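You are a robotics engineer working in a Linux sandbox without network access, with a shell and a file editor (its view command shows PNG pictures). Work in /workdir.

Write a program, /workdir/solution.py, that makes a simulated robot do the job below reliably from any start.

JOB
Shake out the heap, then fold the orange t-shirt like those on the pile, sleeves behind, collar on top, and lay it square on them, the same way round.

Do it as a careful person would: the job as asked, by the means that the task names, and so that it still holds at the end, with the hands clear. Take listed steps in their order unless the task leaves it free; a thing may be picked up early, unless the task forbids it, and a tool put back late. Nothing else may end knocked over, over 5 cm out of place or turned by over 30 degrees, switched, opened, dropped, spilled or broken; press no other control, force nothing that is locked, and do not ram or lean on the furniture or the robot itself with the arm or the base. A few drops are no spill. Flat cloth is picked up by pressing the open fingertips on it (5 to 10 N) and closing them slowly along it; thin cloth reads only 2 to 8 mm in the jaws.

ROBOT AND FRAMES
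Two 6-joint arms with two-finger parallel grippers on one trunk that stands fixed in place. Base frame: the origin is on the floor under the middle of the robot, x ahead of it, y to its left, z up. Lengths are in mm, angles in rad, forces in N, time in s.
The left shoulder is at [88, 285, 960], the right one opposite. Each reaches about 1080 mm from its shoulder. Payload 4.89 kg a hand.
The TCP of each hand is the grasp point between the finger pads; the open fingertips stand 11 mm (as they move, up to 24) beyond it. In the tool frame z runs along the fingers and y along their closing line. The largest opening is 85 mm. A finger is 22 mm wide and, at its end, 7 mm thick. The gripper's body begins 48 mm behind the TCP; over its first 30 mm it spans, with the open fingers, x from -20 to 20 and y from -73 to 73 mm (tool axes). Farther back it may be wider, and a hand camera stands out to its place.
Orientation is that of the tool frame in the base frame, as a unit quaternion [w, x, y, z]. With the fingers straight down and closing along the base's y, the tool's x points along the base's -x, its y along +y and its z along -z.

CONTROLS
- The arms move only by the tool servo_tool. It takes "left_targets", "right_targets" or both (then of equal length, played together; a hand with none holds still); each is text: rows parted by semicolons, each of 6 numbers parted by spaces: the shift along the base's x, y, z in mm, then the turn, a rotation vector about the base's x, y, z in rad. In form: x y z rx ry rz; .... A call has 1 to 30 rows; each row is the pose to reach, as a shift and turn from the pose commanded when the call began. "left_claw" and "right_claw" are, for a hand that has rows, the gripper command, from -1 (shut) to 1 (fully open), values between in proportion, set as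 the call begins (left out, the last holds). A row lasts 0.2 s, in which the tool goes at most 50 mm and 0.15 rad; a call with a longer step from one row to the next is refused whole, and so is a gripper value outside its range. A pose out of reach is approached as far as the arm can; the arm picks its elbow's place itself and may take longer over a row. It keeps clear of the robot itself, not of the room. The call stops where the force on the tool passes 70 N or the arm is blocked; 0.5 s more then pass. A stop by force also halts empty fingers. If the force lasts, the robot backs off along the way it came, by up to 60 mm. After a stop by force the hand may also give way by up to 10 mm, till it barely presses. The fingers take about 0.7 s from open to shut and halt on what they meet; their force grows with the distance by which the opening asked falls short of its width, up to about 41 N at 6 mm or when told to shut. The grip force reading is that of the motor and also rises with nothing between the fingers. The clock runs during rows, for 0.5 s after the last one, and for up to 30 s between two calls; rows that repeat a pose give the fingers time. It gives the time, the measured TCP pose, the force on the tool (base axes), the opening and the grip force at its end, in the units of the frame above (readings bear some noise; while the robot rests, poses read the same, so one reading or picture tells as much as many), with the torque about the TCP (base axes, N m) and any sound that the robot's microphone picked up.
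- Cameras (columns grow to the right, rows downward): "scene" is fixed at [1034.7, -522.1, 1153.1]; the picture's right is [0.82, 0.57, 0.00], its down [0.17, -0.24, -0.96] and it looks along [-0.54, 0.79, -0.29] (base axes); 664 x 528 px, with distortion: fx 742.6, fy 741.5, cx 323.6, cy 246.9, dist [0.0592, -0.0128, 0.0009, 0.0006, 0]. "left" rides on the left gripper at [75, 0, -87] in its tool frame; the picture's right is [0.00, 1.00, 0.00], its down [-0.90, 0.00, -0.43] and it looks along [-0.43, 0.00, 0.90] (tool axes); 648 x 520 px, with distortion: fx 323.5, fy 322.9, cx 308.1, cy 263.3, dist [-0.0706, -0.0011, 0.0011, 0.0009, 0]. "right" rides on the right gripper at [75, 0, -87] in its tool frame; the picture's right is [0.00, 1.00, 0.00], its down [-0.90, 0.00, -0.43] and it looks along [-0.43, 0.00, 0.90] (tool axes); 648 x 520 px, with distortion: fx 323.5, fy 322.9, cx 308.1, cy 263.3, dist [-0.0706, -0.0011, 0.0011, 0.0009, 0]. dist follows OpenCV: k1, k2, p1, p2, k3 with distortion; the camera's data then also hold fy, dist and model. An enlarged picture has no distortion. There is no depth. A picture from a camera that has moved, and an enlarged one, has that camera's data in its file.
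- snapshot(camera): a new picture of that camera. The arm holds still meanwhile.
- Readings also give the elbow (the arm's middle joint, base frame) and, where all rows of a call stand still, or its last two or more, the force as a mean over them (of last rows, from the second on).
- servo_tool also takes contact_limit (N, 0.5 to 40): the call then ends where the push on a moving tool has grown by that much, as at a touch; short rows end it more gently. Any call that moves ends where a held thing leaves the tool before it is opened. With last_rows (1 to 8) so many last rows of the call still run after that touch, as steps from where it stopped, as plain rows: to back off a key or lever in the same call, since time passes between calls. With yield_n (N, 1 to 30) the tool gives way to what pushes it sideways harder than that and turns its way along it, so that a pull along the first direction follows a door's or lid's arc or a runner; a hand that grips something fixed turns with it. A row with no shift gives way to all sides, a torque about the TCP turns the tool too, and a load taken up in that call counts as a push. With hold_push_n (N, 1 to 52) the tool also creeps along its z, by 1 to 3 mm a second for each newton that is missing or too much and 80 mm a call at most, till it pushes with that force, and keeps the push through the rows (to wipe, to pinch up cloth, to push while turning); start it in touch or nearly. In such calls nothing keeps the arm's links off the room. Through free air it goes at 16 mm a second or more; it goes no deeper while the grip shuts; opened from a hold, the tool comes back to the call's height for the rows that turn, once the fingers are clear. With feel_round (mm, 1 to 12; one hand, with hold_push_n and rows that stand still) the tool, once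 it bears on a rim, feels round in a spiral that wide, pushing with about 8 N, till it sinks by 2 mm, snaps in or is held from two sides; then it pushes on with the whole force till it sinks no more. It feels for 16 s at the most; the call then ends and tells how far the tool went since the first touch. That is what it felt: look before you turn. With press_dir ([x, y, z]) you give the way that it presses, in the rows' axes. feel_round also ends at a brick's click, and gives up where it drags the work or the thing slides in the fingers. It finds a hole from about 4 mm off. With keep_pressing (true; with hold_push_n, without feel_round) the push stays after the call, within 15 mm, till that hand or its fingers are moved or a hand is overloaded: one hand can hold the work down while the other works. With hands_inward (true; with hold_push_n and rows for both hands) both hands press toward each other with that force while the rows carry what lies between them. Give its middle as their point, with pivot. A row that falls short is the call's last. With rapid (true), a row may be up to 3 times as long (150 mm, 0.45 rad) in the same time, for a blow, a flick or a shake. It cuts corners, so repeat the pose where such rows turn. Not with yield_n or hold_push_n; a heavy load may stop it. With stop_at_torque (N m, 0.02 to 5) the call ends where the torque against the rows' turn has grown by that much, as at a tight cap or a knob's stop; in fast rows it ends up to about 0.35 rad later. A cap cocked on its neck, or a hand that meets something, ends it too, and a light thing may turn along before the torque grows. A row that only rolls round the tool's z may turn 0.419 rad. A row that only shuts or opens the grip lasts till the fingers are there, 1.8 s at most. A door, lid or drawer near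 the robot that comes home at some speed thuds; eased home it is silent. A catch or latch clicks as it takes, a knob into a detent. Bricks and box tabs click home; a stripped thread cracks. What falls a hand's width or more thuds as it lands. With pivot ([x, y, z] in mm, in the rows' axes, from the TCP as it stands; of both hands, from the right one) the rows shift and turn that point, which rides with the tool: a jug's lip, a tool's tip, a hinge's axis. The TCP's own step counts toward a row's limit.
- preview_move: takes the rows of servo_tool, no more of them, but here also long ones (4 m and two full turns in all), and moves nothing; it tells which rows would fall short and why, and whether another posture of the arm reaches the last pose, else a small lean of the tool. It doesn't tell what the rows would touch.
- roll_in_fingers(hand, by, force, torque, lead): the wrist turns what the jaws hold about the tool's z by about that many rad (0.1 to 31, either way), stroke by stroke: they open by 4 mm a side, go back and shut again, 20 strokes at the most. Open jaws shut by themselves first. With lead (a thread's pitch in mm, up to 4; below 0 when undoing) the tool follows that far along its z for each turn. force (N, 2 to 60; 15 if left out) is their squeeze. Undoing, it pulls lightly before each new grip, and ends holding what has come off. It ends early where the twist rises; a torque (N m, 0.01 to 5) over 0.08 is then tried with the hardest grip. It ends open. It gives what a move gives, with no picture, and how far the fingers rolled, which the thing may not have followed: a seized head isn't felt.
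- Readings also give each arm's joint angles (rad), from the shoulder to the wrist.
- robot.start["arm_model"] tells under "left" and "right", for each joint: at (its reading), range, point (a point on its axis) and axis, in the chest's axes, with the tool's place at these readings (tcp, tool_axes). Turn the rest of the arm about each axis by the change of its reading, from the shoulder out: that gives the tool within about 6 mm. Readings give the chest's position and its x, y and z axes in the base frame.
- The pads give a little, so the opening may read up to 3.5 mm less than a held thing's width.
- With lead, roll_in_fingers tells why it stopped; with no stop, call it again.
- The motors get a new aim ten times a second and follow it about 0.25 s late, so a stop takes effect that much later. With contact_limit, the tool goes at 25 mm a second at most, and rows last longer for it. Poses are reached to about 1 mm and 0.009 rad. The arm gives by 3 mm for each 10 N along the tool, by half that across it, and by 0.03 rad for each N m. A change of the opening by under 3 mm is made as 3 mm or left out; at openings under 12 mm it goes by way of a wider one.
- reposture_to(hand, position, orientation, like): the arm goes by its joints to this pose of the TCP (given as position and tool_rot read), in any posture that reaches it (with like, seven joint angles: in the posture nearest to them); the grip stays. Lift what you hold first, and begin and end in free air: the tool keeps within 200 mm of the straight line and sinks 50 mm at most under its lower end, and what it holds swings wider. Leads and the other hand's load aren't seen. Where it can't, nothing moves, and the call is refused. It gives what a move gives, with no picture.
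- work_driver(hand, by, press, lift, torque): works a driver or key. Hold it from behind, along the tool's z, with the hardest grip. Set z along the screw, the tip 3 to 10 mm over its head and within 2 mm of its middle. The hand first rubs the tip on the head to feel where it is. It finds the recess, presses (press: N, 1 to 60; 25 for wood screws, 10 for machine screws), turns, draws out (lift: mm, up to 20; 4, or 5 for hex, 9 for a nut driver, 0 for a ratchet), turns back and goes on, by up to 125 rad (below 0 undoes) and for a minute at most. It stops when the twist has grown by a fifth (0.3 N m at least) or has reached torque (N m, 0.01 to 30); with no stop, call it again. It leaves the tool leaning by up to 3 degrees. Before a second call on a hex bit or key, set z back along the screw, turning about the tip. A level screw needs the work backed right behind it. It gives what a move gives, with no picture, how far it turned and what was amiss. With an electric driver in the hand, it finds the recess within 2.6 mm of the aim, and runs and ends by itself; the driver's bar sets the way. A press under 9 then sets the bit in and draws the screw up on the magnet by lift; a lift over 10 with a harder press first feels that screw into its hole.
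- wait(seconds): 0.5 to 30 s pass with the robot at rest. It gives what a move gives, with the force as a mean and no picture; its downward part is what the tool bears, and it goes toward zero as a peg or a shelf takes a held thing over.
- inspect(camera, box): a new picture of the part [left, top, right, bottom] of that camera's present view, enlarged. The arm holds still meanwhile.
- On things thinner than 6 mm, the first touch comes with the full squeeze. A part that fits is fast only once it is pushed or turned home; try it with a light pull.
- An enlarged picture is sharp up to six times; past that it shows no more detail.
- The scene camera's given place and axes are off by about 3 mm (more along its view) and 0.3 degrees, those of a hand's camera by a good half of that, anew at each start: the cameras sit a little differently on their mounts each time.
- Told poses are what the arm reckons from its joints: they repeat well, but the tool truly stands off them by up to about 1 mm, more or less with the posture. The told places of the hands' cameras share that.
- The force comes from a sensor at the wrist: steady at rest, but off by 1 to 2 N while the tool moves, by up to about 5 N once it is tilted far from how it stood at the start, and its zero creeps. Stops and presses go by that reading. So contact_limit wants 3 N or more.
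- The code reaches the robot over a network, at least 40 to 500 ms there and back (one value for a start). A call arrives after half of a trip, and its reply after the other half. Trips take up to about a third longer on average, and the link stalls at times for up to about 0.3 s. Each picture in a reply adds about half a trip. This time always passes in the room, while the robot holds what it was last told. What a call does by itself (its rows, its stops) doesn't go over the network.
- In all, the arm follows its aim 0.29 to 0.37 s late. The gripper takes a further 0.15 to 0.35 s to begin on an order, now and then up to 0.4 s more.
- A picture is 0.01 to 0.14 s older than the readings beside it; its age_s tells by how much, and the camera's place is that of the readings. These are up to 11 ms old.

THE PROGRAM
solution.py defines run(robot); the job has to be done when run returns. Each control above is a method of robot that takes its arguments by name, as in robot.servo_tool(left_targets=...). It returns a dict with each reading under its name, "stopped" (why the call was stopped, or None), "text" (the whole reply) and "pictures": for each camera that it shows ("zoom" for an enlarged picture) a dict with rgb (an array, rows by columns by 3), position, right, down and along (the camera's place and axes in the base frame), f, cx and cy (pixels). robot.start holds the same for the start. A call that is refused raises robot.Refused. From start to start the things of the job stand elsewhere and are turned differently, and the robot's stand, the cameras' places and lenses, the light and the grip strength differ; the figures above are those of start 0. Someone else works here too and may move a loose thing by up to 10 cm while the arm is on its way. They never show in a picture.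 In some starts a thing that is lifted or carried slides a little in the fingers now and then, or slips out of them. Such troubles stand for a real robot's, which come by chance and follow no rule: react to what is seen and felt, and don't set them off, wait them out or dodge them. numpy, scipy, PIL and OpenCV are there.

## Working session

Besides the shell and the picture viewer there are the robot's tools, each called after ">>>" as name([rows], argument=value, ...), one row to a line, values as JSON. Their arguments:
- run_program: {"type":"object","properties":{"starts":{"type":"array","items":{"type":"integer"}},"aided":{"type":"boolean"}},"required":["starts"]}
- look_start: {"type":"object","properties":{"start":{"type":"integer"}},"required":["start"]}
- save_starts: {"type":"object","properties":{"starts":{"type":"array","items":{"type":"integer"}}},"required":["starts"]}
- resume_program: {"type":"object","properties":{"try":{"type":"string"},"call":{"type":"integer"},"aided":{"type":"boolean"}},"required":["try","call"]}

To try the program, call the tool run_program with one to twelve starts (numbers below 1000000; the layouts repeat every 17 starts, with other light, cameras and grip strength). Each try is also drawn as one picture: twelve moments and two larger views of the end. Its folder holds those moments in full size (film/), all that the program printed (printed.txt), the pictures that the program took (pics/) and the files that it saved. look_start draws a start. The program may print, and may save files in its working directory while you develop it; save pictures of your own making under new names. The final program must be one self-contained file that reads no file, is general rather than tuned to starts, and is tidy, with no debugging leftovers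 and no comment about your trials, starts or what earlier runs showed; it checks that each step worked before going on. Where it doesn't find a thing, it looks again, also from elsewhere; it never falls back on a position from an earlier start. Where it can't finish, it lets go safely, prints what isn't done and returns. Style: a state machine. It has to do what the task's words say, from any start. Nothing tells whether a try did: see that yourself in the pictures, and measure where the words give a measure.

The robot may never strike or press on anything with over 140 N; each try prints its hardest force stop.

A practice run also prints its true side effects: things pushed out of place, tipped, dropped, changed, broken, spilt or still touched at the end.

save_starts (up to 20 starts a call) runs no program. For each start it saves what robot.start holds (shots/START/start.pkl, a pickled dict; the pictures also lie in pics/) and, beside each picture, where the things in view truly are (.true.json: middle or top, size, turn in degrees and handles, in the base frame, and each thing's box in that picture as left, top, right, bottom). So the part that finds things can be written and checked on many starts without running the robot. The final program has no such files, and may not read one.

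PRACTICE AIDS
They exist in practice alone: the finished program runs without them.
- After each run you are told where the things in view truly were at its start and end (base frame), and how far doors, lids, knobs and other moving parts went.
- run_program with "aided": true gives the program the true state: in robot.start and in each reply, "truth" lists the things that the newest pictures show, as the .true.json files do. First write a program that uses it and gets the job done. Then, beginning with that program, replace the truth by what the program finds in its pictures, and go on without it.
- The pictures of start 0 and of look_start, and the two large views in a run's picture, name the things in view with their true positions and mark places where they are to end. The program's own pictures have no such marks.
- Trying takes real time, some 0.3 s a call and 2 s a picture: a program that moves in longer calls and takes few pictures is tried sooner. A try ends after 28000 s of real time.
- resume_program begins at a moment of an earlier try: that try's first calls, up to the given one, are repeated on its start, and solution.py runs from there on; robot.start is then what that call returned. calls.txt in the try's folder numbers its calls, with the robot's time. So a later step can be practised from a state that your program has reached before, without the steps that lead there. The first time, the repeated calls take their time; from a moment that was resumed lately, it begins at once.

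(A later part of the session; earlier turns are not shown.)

View /workdir/tmp/a.png

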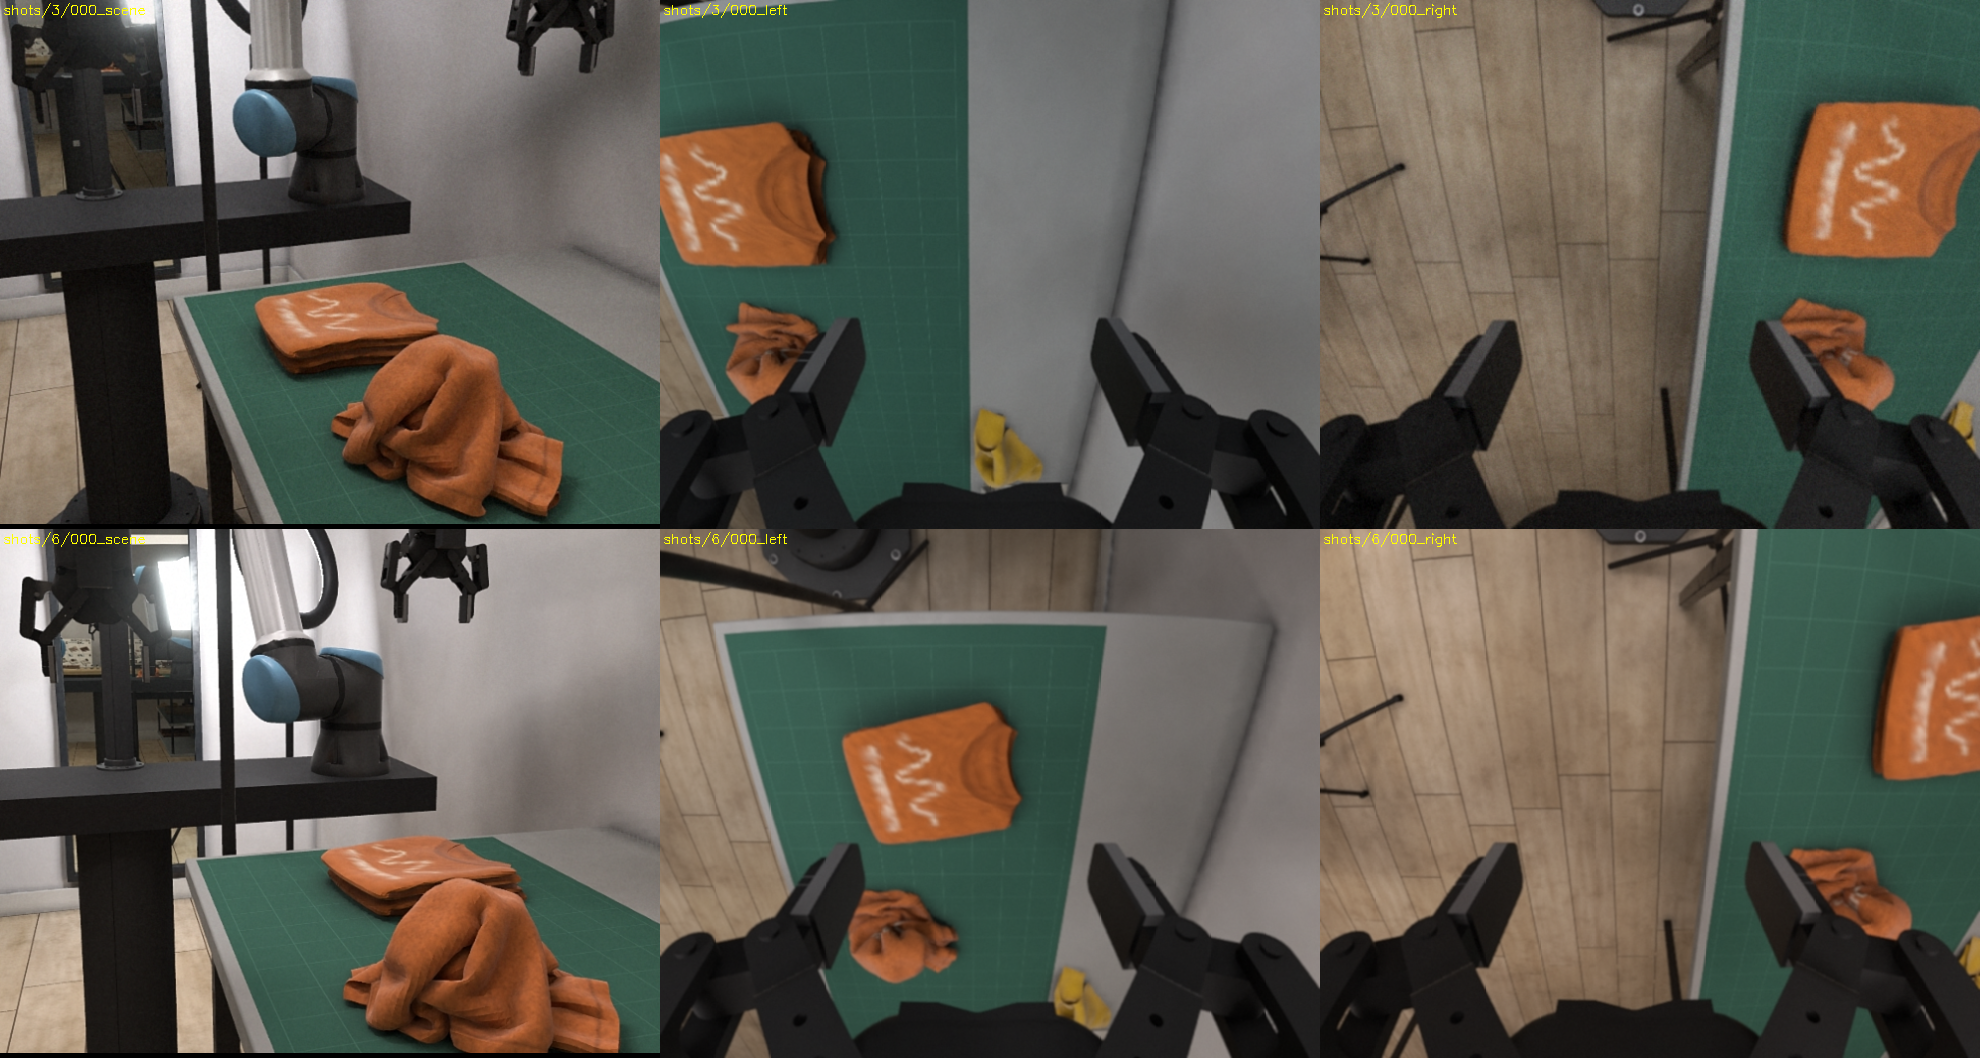

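```bash
cd /workdir; ls; wc -l src/*; cat tmp/mk.sh; cat src/hook.py
```

```text
dev
pics
runs
shots
solution.py
src
start0
tmp
  115 src/a_geometry.py
  203 src/b_vision.py
  210 src/c_arms.py
  655 src/d_job.py
   92 src/hook.py
 1275 total
#!/bin/bash
# mk.sh 'python settings' | mk.sh final
cd /workdir; cat src/a_geometry.py src/b_vision.py src/c_arms.py src/d_job.py > solution.py
if [ "$1" != final ]; then cat src/hook.py >> solution.py; [ -n "$2" ] && cat $2 >> solution.py; echo "$1" >> solution.py; fi
python3 -c "import solution"


# ================= development hook =================
import time as _time, pickle as _pickle, os as _os, traceback as _tb
_LOG=[]; _N=[0]; _T0=_time.time(); _PLAN=[None]; _DRAW=[]; _STATE=['']; _K=[0]
def log(*a):
    if not _LOG: _LOG.append(open('log.txt','w'))
    __import__('builtins').print(*a,file=_LOG[0],flush=True)
def print(*a): log('PRINT',*a)
def I(v): return np.round(v).astype(int).tolist()
def _flush():
    p=_PLAN[0]; _PLAN[0]=None
    if p is None or p.state=='survey' and not _DRAW: _DRAW.clear(); return
    im=p.rgb.copy(); txt=[]
    for kind,d in _DRAW:
        if kind=='poly': cv2.polylines(im,[np.round(to_cells(d)*8).astype(np.int32)],True,(255,255,0),1,cv2.LINE_AA,3)
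        elif kind=='pt': cv2.circle(im,tuple(int(v) for v in to_cells(d[:2])),3,(0,80,255),-1)
        else: txt.append(d)
    c,r=p.focus
    c0,r0=np.maximum(to_cells(np.array(c)-r).astype(int),0); n=int(r)
    im=im[r0:r0+n,c0:c0+n][::-1,::-1]; im=cv2.resize(im,(360,360),interpolation=cv2.INTER_CUBIC)
    for k,t in enumerate([f'{p.n} {p.state}']+txt[-2:]): cv2.putText(im,t,(3,354-14*k),0,0.42,(255,255,255),1,cv2.LINE_AA)
    _K[0]+=1; cv2.imwrite('v%03d_%s.png'%(p.n,p.state),im[:,:,::-1]); _DRAW.clear()
_plan_init=Plan.__init__
def _pi(self,picture,height):
    _plan_init(self,picture,height); _flush(); self.n=_N[0]; self.state=_STATE[0]; c=picture['position']
    self.focus=((c[0]+255,c[1]+20),330) if 'dist' not in picture or not np.any(picture['dist']) else (((800,c[1]),400) if self.state=='survey' else ((c[0]+100,c[1]),220) if c[2]<1030 else (c[:2],190))
    _PLAN[0]=self
Plan.__init__=_pi
_inside=[0]; _fp=find_pattern
def _note(f):
    t='m%.2f c%.2f o%d a%d %s'%(f.match,f.cover,f.outside,math.degrees(f.angle),I(f.origin)); log('   fit',t); _DRAW.extend([('poly',f.polygon),('txt',t)])
def find_pattern(*a):
    _inside[0]=1; f=_fp(*a); _inside[0]=0; _note(f); return f
_fit_init=Fit.__init__
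def _fi(self,*a):
    _fit_init(self,*a)
    if not _inside[0]: _note(self)
Fit.__init__=_fi
_box_init=Box.__init__
def _bi(self,*a):
    _box_init(self,*a); t='%s %s a%.1f out%d'%(I(self.origin),I(self.size),math.degrees(self.angle),self.sticks_out); log('   box',t)
    _DRAW[:]=[('poly',self.polygon),('txt',t)]
Box.__init__=_bi
_pinch=Arms.pinch
def _p(self,tips,*a,**k):
    _DRAW.extend(('pt',q) for q in tips.values()); _flush(); return _pinch(self,tips,*a,**k)
Arms.pinch=_p
class _Spy:
    def __init__(s,r): s.r=r; s.start=r.start; s.Refused=r.Refused; s.arms=None
    def __getattr__(s,name):
        def call(**kw):
            r=getattr(s.r,name)(**kw); _N[0]+=1
            if 'left_position' in r and s.arms:
                s.arms.reading=r; a=s.arms
                log(_N[0],'r%.0f t%.0f'%(_time.time()-_T0,r['time_s']),(r.get('stopped') or '')[17:80],
                    *['%s%s y%.2f l%.2f F%s w%s'%(h[0].upper(),I(a.position(h)),a.at(h)[3],norm(a.at(h)[4:]),I(r[h+'_contact_force']),r[h+'_grip_width']) for h in HANDS if h+'_targets' in kw])
                extra=[l for l in r['text'].split('\n') if l and not l.startswith(('left','right','chest','time_s','stopped'))]
                if extra: log('   text',' | '.join(extra)[:300])
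            elif r.get('truth'):
                for t in r['truth']:
                    if 'orange' in t['name']: log('   truth',{k:(I(t[k]) if k!='lies_open' else t[k]) for k in t if k in('centre','yaw','top_z','own_corners','neck','lies_open')})
            return r
        return call
def _pack(v):
    if isinstance(v,(Frame,Pattern)): return {'__c':type(v).__name__,**{k:_pack(x) for k,x in v.__dict__.items()}}
    return v
def _unpack(v):
    if isinstance(v,dict) and '__c' in v:
        o=object.__new__(globals()[v['__c']]); o.__dict__.update({k:_unpack(x) for k,x in v.items() if k!='__c' and not(k=='polygon' and v['__c']=='Box')}); return o
    return v
_attempt=Job.attempt
def _a(self,state):
    n=state.__name__; log('== %s (after call %d)'%(n,_N[0]),'table %.1f top %.1f'%(self.table,self.pile_top),self.folds or '')
    _pickle.dump((n,self.arms.holding,{k:_pack(v) for k,v in self.__dict__.items() if k!='arms'}),open('state_%d_%s.pkl'%(_N[0],n),'wb'))
    if self.visits[n]>STOP.get(n,99) or self.arms.reading['time_s']>LIMIT: _flush(); raise SystemError('stop at '+n)
    _STATE[0]=n
    return _attempt(self,state)
Job.attempt=_a
STOP={}; LIMIT=1e9; RESUME=None; EXTRA=None
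def run(robot):
    spy=_Spy(robot); job=Job(spy); spy.arms=job.arms; state=None
    try:
        if RESUME:
            n,job.arms.holding,d=_pickle.load(open(RESUME,'rb')); job.__dict__.update({k:_unpack(v) for k,v in d.items()})
            _N[0]=int(_os.path.basename(RESUME).split('_')[1]); job.visits[n]-=1; state=getattr(job,n)
            if 'left_position' not in robot.start: job.arms.reading=spy.wait(seconds=0.5)
        if EXTRA: state=EXTRA(job,state)
        if state or not EXTRA: job.run(state)
    except SystemError as e: log(e)
    except Exception: log(_tb.format_exc()); __import__('builtins').print('CRASH')
    _flush()
```

```bash
cd /workdir; cat src/d_job.py
```

```text
class Span:
    """Two hands that hold one edge of the cloth and move as one."""

    def __init__(self, arms):
        left, right = (arms.at(hand)[:2] for hand in HANDS)
        self.middle = (left + right) / 2
        self.gap = norm(left - right)
        self.angle = angle_of(left - right) - np.pi / 2
        self.yaws = {hand: arms.at(hand)[3] - self.angle for hand in HANDS}

    def poses(self, middle, z, angle, lean=0.0, wider=0.0):
        """Both TCP poses, with the fingertips about a middle and at height z."""
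        frame = Frame(middle, angle)
        return {hand: behind(pose(frame.xy((0, SIDE[hand] * (self.gap + wider) / 2)), z,
                                  angle + self.yaws[hand], lean * frame.ahead)) for hand in HANDS}


# The held edge's progress and height in a fold, as shares of its whole way. The flap hangs
# about plumb from it: on a lower path it drags the shirt along, on a steeper one it pleats.
ARCH_UP = [(0.08, 0.14), (0.3, 0.36), (0.48, 0.48), (0.58, 0.45)]
ARCH_DOWN = [(0.97, 0.06), (1.0, 0.0)]


def drape(length, t):
    """Reach and height of the held edge of cloth that lies flat at t = 0 and hangs at t = pi / 2."""
    return length * abs(math.cos(t)) ** 1.48, length * math.sin(t) ** 1.48


# ---------------------------------------------------------------- the job

TABLE_HEIGHT, PILE_HEIGHT = 730.0, 42.0      # first guesses; both are felt before they matter
BENCH_VIEW = [90, 0, 530, 353]               # the part of a hand's picture that is clear of the fingers
OVERHANG = 36.0                              # enough of the shoulders to grip; more would curl under
COLLAR = 17.0                                # how far the collar stands out beyond them
SPACING = 72.0                               # how far from its middle each hand grips the folded shirt
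ALL_LAYERS = 4.7                             # the least opening with both shoulder and hem in the jaws
FLAT = Pattern()
FOLDED = Pattern({1: 89, -1: 89}, 220)
MOST_VISITS = 24


def find_mat(plans):
    """The x of the mat's near edge and the y of its right and left ends, or None."""
    mat, seen = (np.any([getattr(plan, name) for plan in plans], axis=0) for name in ("mat", "seen"))
    columns = np.flatnonzero(mat.sum(axis=0) > 40)
    rows = mat.argmax(axis=0)[columns]
    edged = seen[np.maximum(rows - 8, 0), columns]
    if edged.sum() < 150:
        return None
    near = np.percentile(rows[edged], 35)
    columns = columns[rows < near + 40]
    (x, right), (_, left) = to_xy([(columns.min(), near), (columns.max(), near)])
    return x, right, left


def find_folded(plan):
    """The fit of the folded shirt that shows its print, or None."""
    fits = [find_pattern(FOLDED, outline) for outline in outlines(plan.cloth, 25000) if plan.shows_print(outline)]
    fits = [fit for fit in fits if fit.match > 0.3 and fit.cover > 0.8 and plan.shows_print(fit.polygon)]
    return max(fits, key=lambda fit: fit.match, default=None)


class Job:
    """The states of the job. Each is a method that returns the next state, or None at the end."""

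    def __init__(self, robot):
        self.arms = Arms(robot)
        self.visits = Counter()
        self.table = TABLE_HEIGHT
        self.pile_top = TABLE_HEIGHT + PILE_HEIGHT
        self.mat_end = None       # y of the mat's left end
        self.bench = None         # the place of work, from the middle of its near edge
        self.rim = None           # how far ahead of that the table's edge lies
        self.pile = None          # the pile as last seen
        self.home = None          # where the pile belongs, while it is away from there
        self.where = None         # where the shirt was last seen or put
        self.shirt = None         # its last Fit or Box
        self.length = None        # its length when folded
        self.overhang = OVERHANG  # how far its shoulders are slid over the table's edge
        self.folds = {}           # the side folds made so far
        self.grips = {}           # the fingertip poses for the next pinch
        self.held = None          # the line along which the folded shirt is gripped
        self.on_pile = False      # whether it was laid on the pile
        self.spreads = 0          # how often it was spread since it was last shaken out
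        self.left_to_do = "the shirt is not shaken out, folded or laid on the pile"

    def run(self, state=None):
        state = state or self.survey
        try:
            while state:
                self.visits[state.__name__] += 1
                if self.visits[state.__name__] > MOST_VISITS:
                    raise GiveUp(f"too many attempts at '{state.__name__}'")
                state = self.attempt(state)
            print("Done: the shirt lies folded on the pile.")
        except GiveUp as reason:
            self.stand_down()
            print(f"Not done: {self.left_to_do} ({reason}).")

    def attempt(self, state):
        try:
            return state()
        except Missed as miss:
            print(f"{state.__name__}: {miss}")
            return state
        except Trouble as trouble:
            print(f"{state.__name__}: {trouble}")
            return self.recover

    # ------------------------------------------------------------ looking

    def parked(self, hand):
        return pose(self.bench.xy((-30, 380 * SIDE[hand])), self.table + 220, self.bench.angle)

    def park(self, *hands):
        self.arms.go({hand: self.parked(hand) for hand in hands}, opening=OPEN)

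    def look_at_bench(self, hand="right", across=-20):
        """The plan of the bench and the shirt's outline in it."""
        view = pose(self.bench.xy((50, across)), self.table + 470, self.bench.angle, 0.13 * self.bench.ahead)
        goals = {hand: view}
        if not self.arms.holding:
            goals[OTHER[hand]] = self.parked(OTHER[hand])
        self.arms.go(goals, opening=OPEN)
        plan = Plan(self.arms.picture(hand, BENCH_VIEW), self.table + 4)
        return plan, plan.outline_at(self.where, without=filled(self.pile.polygon, 25))

    def look_down(self, hand, point, surface):
        """The plan of a surface from a camera plumb over a point."""
        for lean in np.arange(0, 1.0, 0.03):
            view = pose(point, surface + 410, -SIDE[hand] * np.pi / 2, (lean, 0.27 * SIDE[hand]))
            view[:3] -= rotation(view).apply(CAMERA_IN_TOOL)
            if spare_reach(hand, view) > 8:
                break
        self.arms.go({hand: view, OTHER[hand]: self.parked(OTHER[hand])}, rest=1, opening=OPEN)
        return Plan(self.arms.picture(hand), surface)

    def look_at_pile(self):
        """Measure the pile from above, following it if it is not where it was."""
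        point = self.pile.origin
        for aside in ((0, 0), (0, -100), (-100, 0), (0, 60)):
            plan = self.look_down("left", point + aside, self.pile_top - 12)
            fit = find_folded(plan)
            if fit is None:
                continue
            outline = outlines(plan.cloth & filled(fit.polygon, 40))[0]
            box = Box(outline, fit.angle)
            if box.own(plan.printed(fit.polygon).mean(axis=0))[0] > 0:
                box = Box(outline, fit.angle + np.pi)
            if norm(box.origin - point - aside) < 45:
                return box
            point = box.origin
        raise Trouble("the pile is not in sight")

    # ------------------------------------------------------------ finding things

    def survey(self):
        """Find the mat, the pile and the shirt, and choose the place of work."""
        pictures = []
        for x, lean in ((640, 0.13), (600, -0.35), (680, 0.45)):
            self.arms.go({hand: pose((x, 180 + 200 * SIDE[hand]), self.table + 470, 0, (lean, 0)) for hand in HANDS},
                         rest=1, opening=OPEN)
            pictures += [self.arms.picture(hand) for hand in HANDS]
            plans = [Plan(picture, self.table) for picture in pictures]
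            mat = find_mat(plans)
            piles = [fit for fit in (find_folded(Plan(picture, self.pile_top - 20)) for picture in pictures) if fit]
            if mat is None or not piles:
                continue
            pile = max(piles, key=lambda fit: fit.match)
            heaps = [outline for plan in plans for outline in outlines(plan.cloth & ~filled(pile.polygon, 60), 12000)]
            if heaps:
                break
        else:
            raise GiveUp("the mat, the pile or the shirt is not in sight")
        near, right, self.mat_end = mat
        self.where = np.mean([centroid(outline) for outline in heaps], axis=0)
        self.pile = Frame(centroid(pile.polygon), pile.angle)
        self.bench = Frame((near, max(min(0, pile.polygon[:, 1].min() - 300), right + 250)), 0)
        return self.measure

    def measure(self):
        """Feel the heights of the pile and the table, and take the pile's size."""
        self.pile = self.look_at_pile()
        self.pile_top = self.arms.touch("left", self.pressing_pose(self.pile_top), 25)
        self.pile = self.look_at_pile()
        spot = self.bench.xy((60, -200))
        self.table = self.arms.touch("right", pose(spot, self.table), 25)
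        self.arms.lift("right")
        beside = behind(pose(self.bench.xy((-55, -200)), self.table - 12), OPEN)
        self.rim = FINGER_WIDTH / 2 - 55 + self.arms.feel("right", beside, (*50 * self.bench.ahead, 0))
        self.arms.go({"right": [beside, shifted(beside, dz=120)]})
        return self.find_end

    def pressing_pose(self, z):
        """On the pile, with the arm kept back from the table's end."""
        back = np.clip(self.pile.origin[1] + 155 - self.mat_end, 0, 45)
        return pose(self.pile.origin - (0, back), z, self.pile.angle - np.pi / 2)

    # ------------------------------------------------------------ shaking out

    def find_end(self):
        """Choose the end of the heap that lies farthest out, on the side away from the pile."""
        for _ in range(3):
            hand = "left" if self.where[1] > -80 else "right"
            plan = self.look_down(hand, self.where, self.table + 10)
            outline = plan.outline_at(self.where, without=filled(self.pile.polygon, 25))
            if outline is None:
                return self.survey
            was, self.where = self.where, centroid(outline)
            if norm(self.where - was) < 50:
                break
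        ends = outline[np.argsort(-distances(outline, self.where) - 0.15 * distances(outline, self.pile.origin))][::8]
        for end in ends:
            inward = unit(outline[distances(outline, end) < 50].mean(axis=0) - end)
            point = end + 32 * inward
            if self.bench.own(point)[0] < 10 or depth_in(self.pile.polygon, point) > -45:
                continue
            for hand in HANDS:
                tips = pinch_pose(hand, point, self.table, inward)
                if tips is not None:
                    self.grips = {hand: tips}
                    return self.pick_up
        raise GiveUp("the shirt lies out of reach")

    def pick_up(self):
        (hand,) = self.grips
        self.park(OTHER[hand])
        try:
            self.arms.pinch(self.grips, 40, above=140)
        except Missed:
            return self.find_end
        return self.shake_out

    def shake_out(self):
        """Let the shirt hang from one hand, shake it, and trail it along the bench."""
        (hand,) = self.arms.holding
        side, here = SIDE[hand], self.arms.at(hand)

        def over(across, height, yaw, lean=(0, 0)):
            return pose(self.bench.xy((130, side * across)), self.table + height, self.bench.angle - side * yaw, lean)

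        aside = shifted(self.parked(OTHER[hand]), self.bench.xy((-60, -100 * side)) - self.bench.origin, 50)
        self.arms.go({hand: [pose(here[:2], max(here[2], self.table + 220), here[3]), over(60, 570, 0.4)],
                      OTHER[hand]: aside}, opening=OPEN)
        self.arms.shake(80)
        self.arms.go({hand: over(-280, 550, 0.5, (0.4, -0.5 * side))}, rest=2)
        self.arms.go({hand: [over(-250, 410, 0.5), over(0, 170, 0.4), over(235, 45, 0.3)]}, step=40)
        self.where, self.spreads = self.bench.xy((130, 0)), 0
        return self.draw_out

    def draw_out(self):
        """Take the trailing corner too, pull the shirt taut between the hands and lay it out."""
        (holder,) = self.arms.holding
        hand = OTHER[holder]
        _, outline = self.look_at_bench(hand, 120 * SIDE[hand])
        if outline is None:
            raise Trouble("the trailing corner is not in sight")
        end = outline[np.argmax(distances(outline, self.arms.position(holder)[:2]))]
        inward = unit(outline[distances(outline, end) < 50].mean(axis=0) - end)
        tips = pinch_pose(hand, end + 20 * inward, self.table, perp(inward))
        if tips is None:
            raise Trouble("the trailing corner is out of reach")
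        self.arms.pinch({hand: tips}, 40, above=90)
        span = self.stretch(290)
        if span.gap < 370:
            self.arms.let_go([holder])
            return self.shake_out
        self.lay(span, 290, 355, 35)
        return self.judge

    def stretch(self, hanging):
        """Lift what both hands hold over the bench and move them apart till it is taut."""
        span, middle, angle = Span(self.arms), self.bench.xy((150, 0)), self.bench.angle
        z = self.table + hanging + 36
        self.arms.go(together(span.poses(0.7 * span.middle + 0.3 * middle, self.table + 146, span.angle),
                              span.poses(middle, z, angle)), step=40)
        for _ in range(4):
            if self.arms.go(Span(self.arms).poses(middle, z, angle, wider=70), contact_limit=3):
                break
        span = Span(self.arms)
        span.gap -= 6
        return span

    def lay(self, span, hanging, start, end):
        """Lower hanging cloth while drawing it from one depth on the bench to another."""
        def at(depth, height):
            return span.poses(self.bench.xy((depth, 0)), self.table + height, self.bench.angle)

        way = np.sign(end - start)
        self.arms.go(at(start, hanging + 36), step=40, rest=2)
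        self.arms.go(together(at(start + 20 * way, hanging - 34), at(end - 30 * way, 39), at(end, 14)), step=35)
        self.arms.let_go(HANDS)
        self.where = self.bench.xy((170, 0))

    def judge(self):
        """See how the shirt lies and choose what it needs next."""
        plan, outline = self.look_at_bench()
        if outline is None:
            return self.survey
        self.where, self.folds = centroid(outline), {}
        self.shirt = fit = find_pattern(FLAT, outline)
        if fit.match < 0.27 or fit.cover < 0.5 or fit.outside > 3000:
            return self.find_end
        back_up = not plan.shows_print(outline)
        if back_up and self.lies_flat(fit):
            self.left_to_do = "the shirt is not folded or laid on the pile"
            return self.fold_side
        # Each hand needs the half of the shirt that lies on its side once the shirt is face down.
< truncated lines 309-368 >
...0.55 or fit.cover < 0.9 or fit.outside > 2500:
            raise Trouble("the shirt is not folded neatly")
        own = fit.own(outline)
        for side in self.folds:
            edge = (side * own[:, 1] > 40) & (own[:, 0] < -60) & (own[:, 0] > 30 - SHIRT_LENGTH)
            self.folds[side] = float(np.median(side * own[edge, 1]))
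        return fit, own

    def fold_side(self):
        """Fold one side with its sleeve onto the back."""
        fit, own = self.look_at_folds()
        side = -1 if 1 in self.folds else 1
        half = self.pile.width / 2 - 1
        line = half + np.clip(half - self.folds.get(-side, half), -8, 8)
        far, near = HANDS if side == 1 else HANDS[::-1]
        tip = own[np.argmax(own @ unit((0.3, side)))]
        points = {far: inside(fit.outline, fit.xy(tip - (12, 14 * side)), 12),
                  near: inside(fit.outline, fit.xy(fit.hem_corner(side) + (25, -8 * side)), 8)}
        tips = {far: pose(points[far], self.table, fit.angle, 0.3 * fit.ahead),
                near: pose(points[near], self.table, fit.angle, 0.4 * fit.ahead)}
        self.arms.pinch(tips, 26)
        paths = {}
        for hand, lands in ((far, 16), (near, 10)):
            way = 2 * (side * fit.own(points[hand])[1] - line - 1.5)
            paths[hand] = [behind(shifted(tips[hand], -side * fit.left * way * share, lands * share + way * height))
                           for share, height in ARCH_UP + ARCH_DOWN]
        self.arms.go(paths, step=25)
        self.arms.let_go(HANDS, 30)
        self.arms.go({far: shifted(self.arms.at(far), 260 * side * fit.left, 60),
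                      near: shifted(self.arms.at(near), -60 * side * fit.left - 30 * fit.ahead)})
        self.folds[side] = line
        return self.fold_hem if len(self.folds) == 2 else self.fold_side

    def fold_hem(self):
        """Draw the shirt nearer by its hem and lay the hem over onto the shoulders."""
        fit, own = self.look_at_folds()

        def middle(along):
            across = own[np.abs(own[:, 0] - along) < 20, 1]
            return (np.median(across[across > 30]) + np.median(across[across < -30])) / 2

        hem = np.median(own[(np.abs(own[:, 1]) < 75) & (own[:, 0] < -300), 0])
        grip = fit.xy((hem + 8, middle(hem + 35)))
        strip = Frame(grip, angle_of(fit.xy((-70, middle(-70))) - grip))
        self.arms.pinch({hand: pose(strip.xy((0, 68 * SIDE[hand])), self.table, strip.angle - SIDE[hand] * np.pi / 2)
                         for hand in HANDS}, 30)
        span = Span(self.arms)
        start = strip.xy((-max(self.bench.own(fit.origin)[0] - 290, 30), 0))
        self.arms.go(together(span.poses(strip.xy((-15, 0)), self.table + 15, strip.angle),
                              span.poses(start, self.table + 15, strip.angle)), step=30)

        def swing(end, part):
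            return together(*(span.poses(start + (end - start) * share, self.table + 15 + 8 * share + norm(end - start) * height,
                                         angle_of(end - start)) for share, height in part))

        short = np.clip(2 * self.pile.length + hem + 38, 38, 44)
        strip = Frame(start, strip.angle)
        self.arms.go(swing(strip.xy((-hem - 20 - short, 0)), ARCH_UP), step=35, rest=1)
        collar = self.find_collar(strip, -hem - 20)
        away = unit(collar - start)
        self.arms.go(swing(collar - short * away, ARCH_DOWN), step=35)
        self.arms.let_go(HANDS, 30, sweep=35 * away)
        self.where = collar - away * self.pile.length / 2
        self.left_to_do = "the shirt is not laid on the pile"
        return self.turn_shirt

    def find_collar(self, strip, along):
        """The middle of the collar end, which each hand sees past its fingers on its own side."""
        ends = []
        for hand in HANDS:
            outline = Plan(self.arms.picture(hand), self.table + 6).outline_at(strip.xy((along - 60, 0)))
            own = strip.own(outline if outline is not None else np.zeros((0, 2))) * [1, SIDE[hand]]
            own = own[(np.abs(own[:, 0] - along + 30) < 80) & (own[:, 1] > 0) & (own[:, 1] < 130)]
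            tip = own[:, 0].max(initial=0)
            edge = own[(own[:, 0] < tip - 45) & (own[:, 0] > tip - 90) & (own[:, 1] > 55), 1]
            if len(edge) < 8 or abs(tip - along) > 45:
                raise Trouble("the shoulders are not in sight")
            ends.append((tip, SIDE[hand] * np.median(edge)))
        print("collar", round(along), np.round(ends).tolist())
        return strip.xy(np.mean(ends, axis=0))

    def look_at_packet(self):
        """Measure the folded shirt from above."""
        for _ in range(3):
            plan = self.look_down("right", self.where, self.table + 15)
            outline = plan.outline_at(self.where, without=filled(self.pile.polygon, 20))
            if outline is None:
                break
            was, self.shirt = self.where, Box(outline, self.shirt.angle)
            self.where = self.shirt.origin
            if norm(self.where - was) < 45:
                return self.shirt
        raise Trouble("the shirt is not in sight")

    def at_rim(self):
        """Where the middle of the folded shirt lies when its shoulders stand out over the table's edge."""
        return self.bench.xy((self.rim - self.overhang - COLLAR + self.length / 2, -90))

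    def turn_shirt(self):
        """Turn the folded shirt round on the table and slide its open end over the edge."""
        box = self.look_at_packet()
        if np.abs(box.size - self.pile.size).max() > 20 or box.sticks_out > 14:
            raise Trouble("the shirt is not folded neatly")
        self.length, self.overhang = box.length, OVERHANG
        turn = wrap(self.bench.angle - box.angle) - np.pi - 0.06
        self.arms.touch("right", pose(box.origin, self.table + 22, box.angle + np.pi / 2), 24)
        self.arms.slide("right", 3, (self.bench.xy((170, -90)) - box.origin, turn), (self.at_rim() - box.origin, turn))
        self.where, self.shirt = self.at_rim(), Frame(self.at_rim(), box.angle + turn)
        return self.fetch_pile

    # ------------------------------------------------------------ stacking

    def move_pile(self, place, top):
        """Slide the pile to a place. Returns the height at which its top was felt."""
        shift = place - self.pile.origin
        top = self.arms.touch("left", self.pressing_pose(top), 32)
        self.arms.slide("left", 14, (shift + 9 * unit(shift), 0))
        self.pile.origin = place
        return top

    def fetch_pile(self):
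        """Slide the pile to where both hands reach over it."""
        self.pile = self.look_at_pile()
        place = self.bench.xy((150, 160))
        if norm(self.pile.origin - place) < 30:
            return self.take_up
        if self.home is None:
            self.home = self.pile.origin
        self.move_pile(place, self.pile_top)
        return self.fetch_pile

    def take_up(self):
        """Reach under the shoulders at the table's edge and grip all the layers."""
        box = self.look_at_packet()
        self.shirt = shirt = Frame(box.xy(((self.length - box.length) / 2, 0)), box.angle)
        off, askew = self.at_rim() - shirt.origin, wrap(self.bench.angle + np.pi - shirt.angle)
        if abs(off @ self.bench.ahead) > 8 or norm(off) > 30 or abs(askew) > 0.07:
            self.arms.touch("right", pose(shirt.origin, self.table + 22, self.bench.angle - askew), 24)
            self.arms.slide("right", 3, (off, askew))
            self.where = self.at_rim()
            return self.take_up
        away = -shirt.ahead
        grips = Frame(shirt.origin + away * (self.rim - 6 - SPACING * abs(askew) - self.bench.own(shirt.origin)[0]),
                      angle_of(away))

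        def lower_tips(back, height, opening=OPEN, lean=1.05):
            return {hand: behind(pose(grips.xy((opening / 2 * math.cos(lean) - back, SPACING * SIDE[hand])),
                                      self.table + height + opening / 2 * math.sin(lean),
                                      grips.angle - SIDE[hand] * np.pi / 2, lean * away), opening) for hand in HANDS}

        # The lower fingers draw outward as they rise, so that the drooping edge is not rolled under.
        self.arms.go(together(lower_tips(58, 90, lean=0.8), lower_tips(58, -50), lower_tips(0, -50)), opening=OPEN)
        self.arms.go(together(lower_tips(0, -26), lower_tips(8, -8), lower_tips(8, 2)), step=15)
        self.arms.go(lower_tips(8, 2, 40), step=10, rest=1, opening=40)
        self.arms.grip(list(HANDS))
        if min(self.arms.width(hand) for hand in HANDS) < ALL_LAYERS:
            self.arms.let_go(HANDS, sweep=-45 * away)
            self.overhang += 11
            raise (Missed if self.overhang < OVERHANG + 30 else Trouble)("the hem is not in the grip")
        self.held = grips
        return self.stack

    def stack(self):
        """Lift the shirt till it hangs, and lay it chest up on the pile, its fold first."""
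        span, pile, grips = Span(self.arms), self.pile, self.held
        length = grips.own(self.shirt.origin)[0] + self.length / 2 - 5
        top = self.pile_top + length + 45
        rise = [span.poses(grips.xy((length + 7 - drape(length, t)[0] - 10 * t, 0)), self.table + 20 + drape(length, t)[1],
                           grips.angle, 1.05 - 0.5 * t, 3 * t) for t in np.linspace(0, np.pi / 2, 6)[1:]]
        hanging = grips.xy((length - 25, 0))
        self.arms.go(together(*rise, span.poses(hanging, top, grips.angle, 0, 5)), step=30)
        self.arms.go(span.poses(hanging, top, grips.angle, 0, 20), step=3, contact_limit=3)
        span = Span(self.arms)
        self.on_pile = True

        def over_pile(along, z):
            """The hands lean back as far as they can, so that the held edge falls outward."""
            for lean in np.arange(-0.7, 0.01, 0.05):
                poses = span.poses(pile.xy((along, 0)), z, pile.angle, lean, -2)
                if all(spare_reach(hand, q) > 10 for hand, q in poses.items()):
                    break
            return poses

        fold = 4 - self.length / 2
        self.arms.go(over_pile(fold - 5, top), step=30, rest=2)
        self.arms.go(together(*(over_pile(fold + drape(length - 4, t)[0], self.pile_top + 20 + drape(length, t)[1] - 7 * t)
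                                for t in np.linspace(1.45, 0, 8))), step=25)
        self.arms.let_go(HANDS, 26, sweep=50 * pile.ahead, rise=10)
        return self.check_stack

    def check_stack(self):
        """See that the shirt lies square on the pile with its print up, here and back in the pile's place."""
        plan = self.look_down("left", self.pile.origin, self.pile_top + 10)
        outline = plan.outline_at(self.pile.origin)
        if outline is None or not plan.shows_print(outline):
            raise Trouble("the shirt does not lie chest up on the pile")
        box = Box(outline, self.pile.angle)
        along, across = box.own(plan.printed(outline).mean(axis=0))
        print("print at", round(along), round(across))
        if np.abs(box.size - self.pile.size).max() > 22 or box.sticks_out > 13 or abs(across) > 18 or not -66 < along < -22:
            raise Trouble("the shirt does not lie neatly on the pile")
        self.pile.origin = box.origin
        self.left_to_do = "the pile is not back in its place"
        if self.home is not None and norm(box.origin - self.home) > 20:
            return self.return_stack
        self.park(*HANDS)
        return None

    def return_stack(self):
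        """Slide the pile, with the shirt on it, back to where it stood."""
        if self.move_pile(self.home, self.pile_top + 22) < self.pile_top + 4:
            raise Trouble("the pile has not grown")
        return self.check_stack

    # ------------------------------------------------------------ after trouble

    def recover(self):
        """Keep the shirt in one hand if it is still held, and start again from how things lie."""
        arms = self.arms
        self.left_to_do = "the shirt is not folded or laid on the pile"
        if len(arms.holding) == 2:
            arms.let_go(["right"])
        pile_in_use = self.on_pile or self.home is not None
        if arms.holding:
            return self.put_aside if pile_in_use else self.shake_out
        arms.let_go(HANDS, OPEN)
        if pile_in_use:
            return self.clear_pile
        return self.survey if self.rim is None else self.judge

    def clear_pile(self):
        """Take off what lies on or against the pile, then slide the pile back to its place."""
        plan = self.look_down("left", self.pile.origin, self.pile_top - 12)
        outline = plan.outline_at(self.pile.origin)
        if outline is None:
            raise GiveUp("the pile is not in sight")
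        end = min(outline, key=lambda point: depth_in(self.pile.polygon, point))
        inward = unit(self.pile.origin - end)
        if depth_in(self.pile.polygon, end) < -70:
            tips = pinch_pose("left", end + 25 * inward, self.table, perp(inward))
        elif self.on_pile:
            tips = pose(self.pile.origin, self.pile_top + 20, self.pile.angle - np.pi / 2)
        else:
            self.pile = self.look_at_pile()
            if self.home is None or norm(self.pile.origin - self.home) < 20:
                self.home = None
                return self.find_end
            self.move_pile(self.home, self.pile_top)
            return self.clear_pile
        if tips is None:
            raise GiveUp("the shirt lies out of reach")
        self.on_pile = False
        self.arms.pinch({"left": tips}, 50, above=120)
        return self.put_aside

    def put_aside(self):
        """Lift the shirt clear of the pile and lay it down beside it."""
        (hand,) = self.arms.holding
        here, self.where = self.arms.at(hand), self.bench.xy((150, -170))
        aside = shifted(self.parked(OTHER[hand]), (-60, -100 * SIDE[hand]), 50)
        self.arms.go({hand: [pose(here[:2], self.table + 560, here[3]), pose(self.where, self.table + 560),
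                             pose(self.where, self.table + 110)], OTHER[hand]: aside}, opening=OPEN)
        self.arms.let_go([hand], OPEN)
        self.on_pile = False
        return self.clear_pile

    def stand_down(self):
        """Put down what is held, give the pile its place back and lift the hands clear."""
        for step in (self.put_down, self.put_pile_back, lambda: self.park(*HANDS)):
            try:
                step()
            except Trouble as trouble:
                print(f"stand_down: {trouble}")

    def put_down(self):
        if len(self.arms.holding) == 2:
            self.arms.let_go(["right"])
        if self.arms.holding:
            self.put_aside()
        self.arms.let_go(HANDS, OPEN)

    def put_pile_back(self):
        if self.home is not None and norm(self.pile.origin - self.home) > 20:
            self.move_pile(self.home, self.pile_top + 15)


def run(robot):
    Job(robot).run()
```

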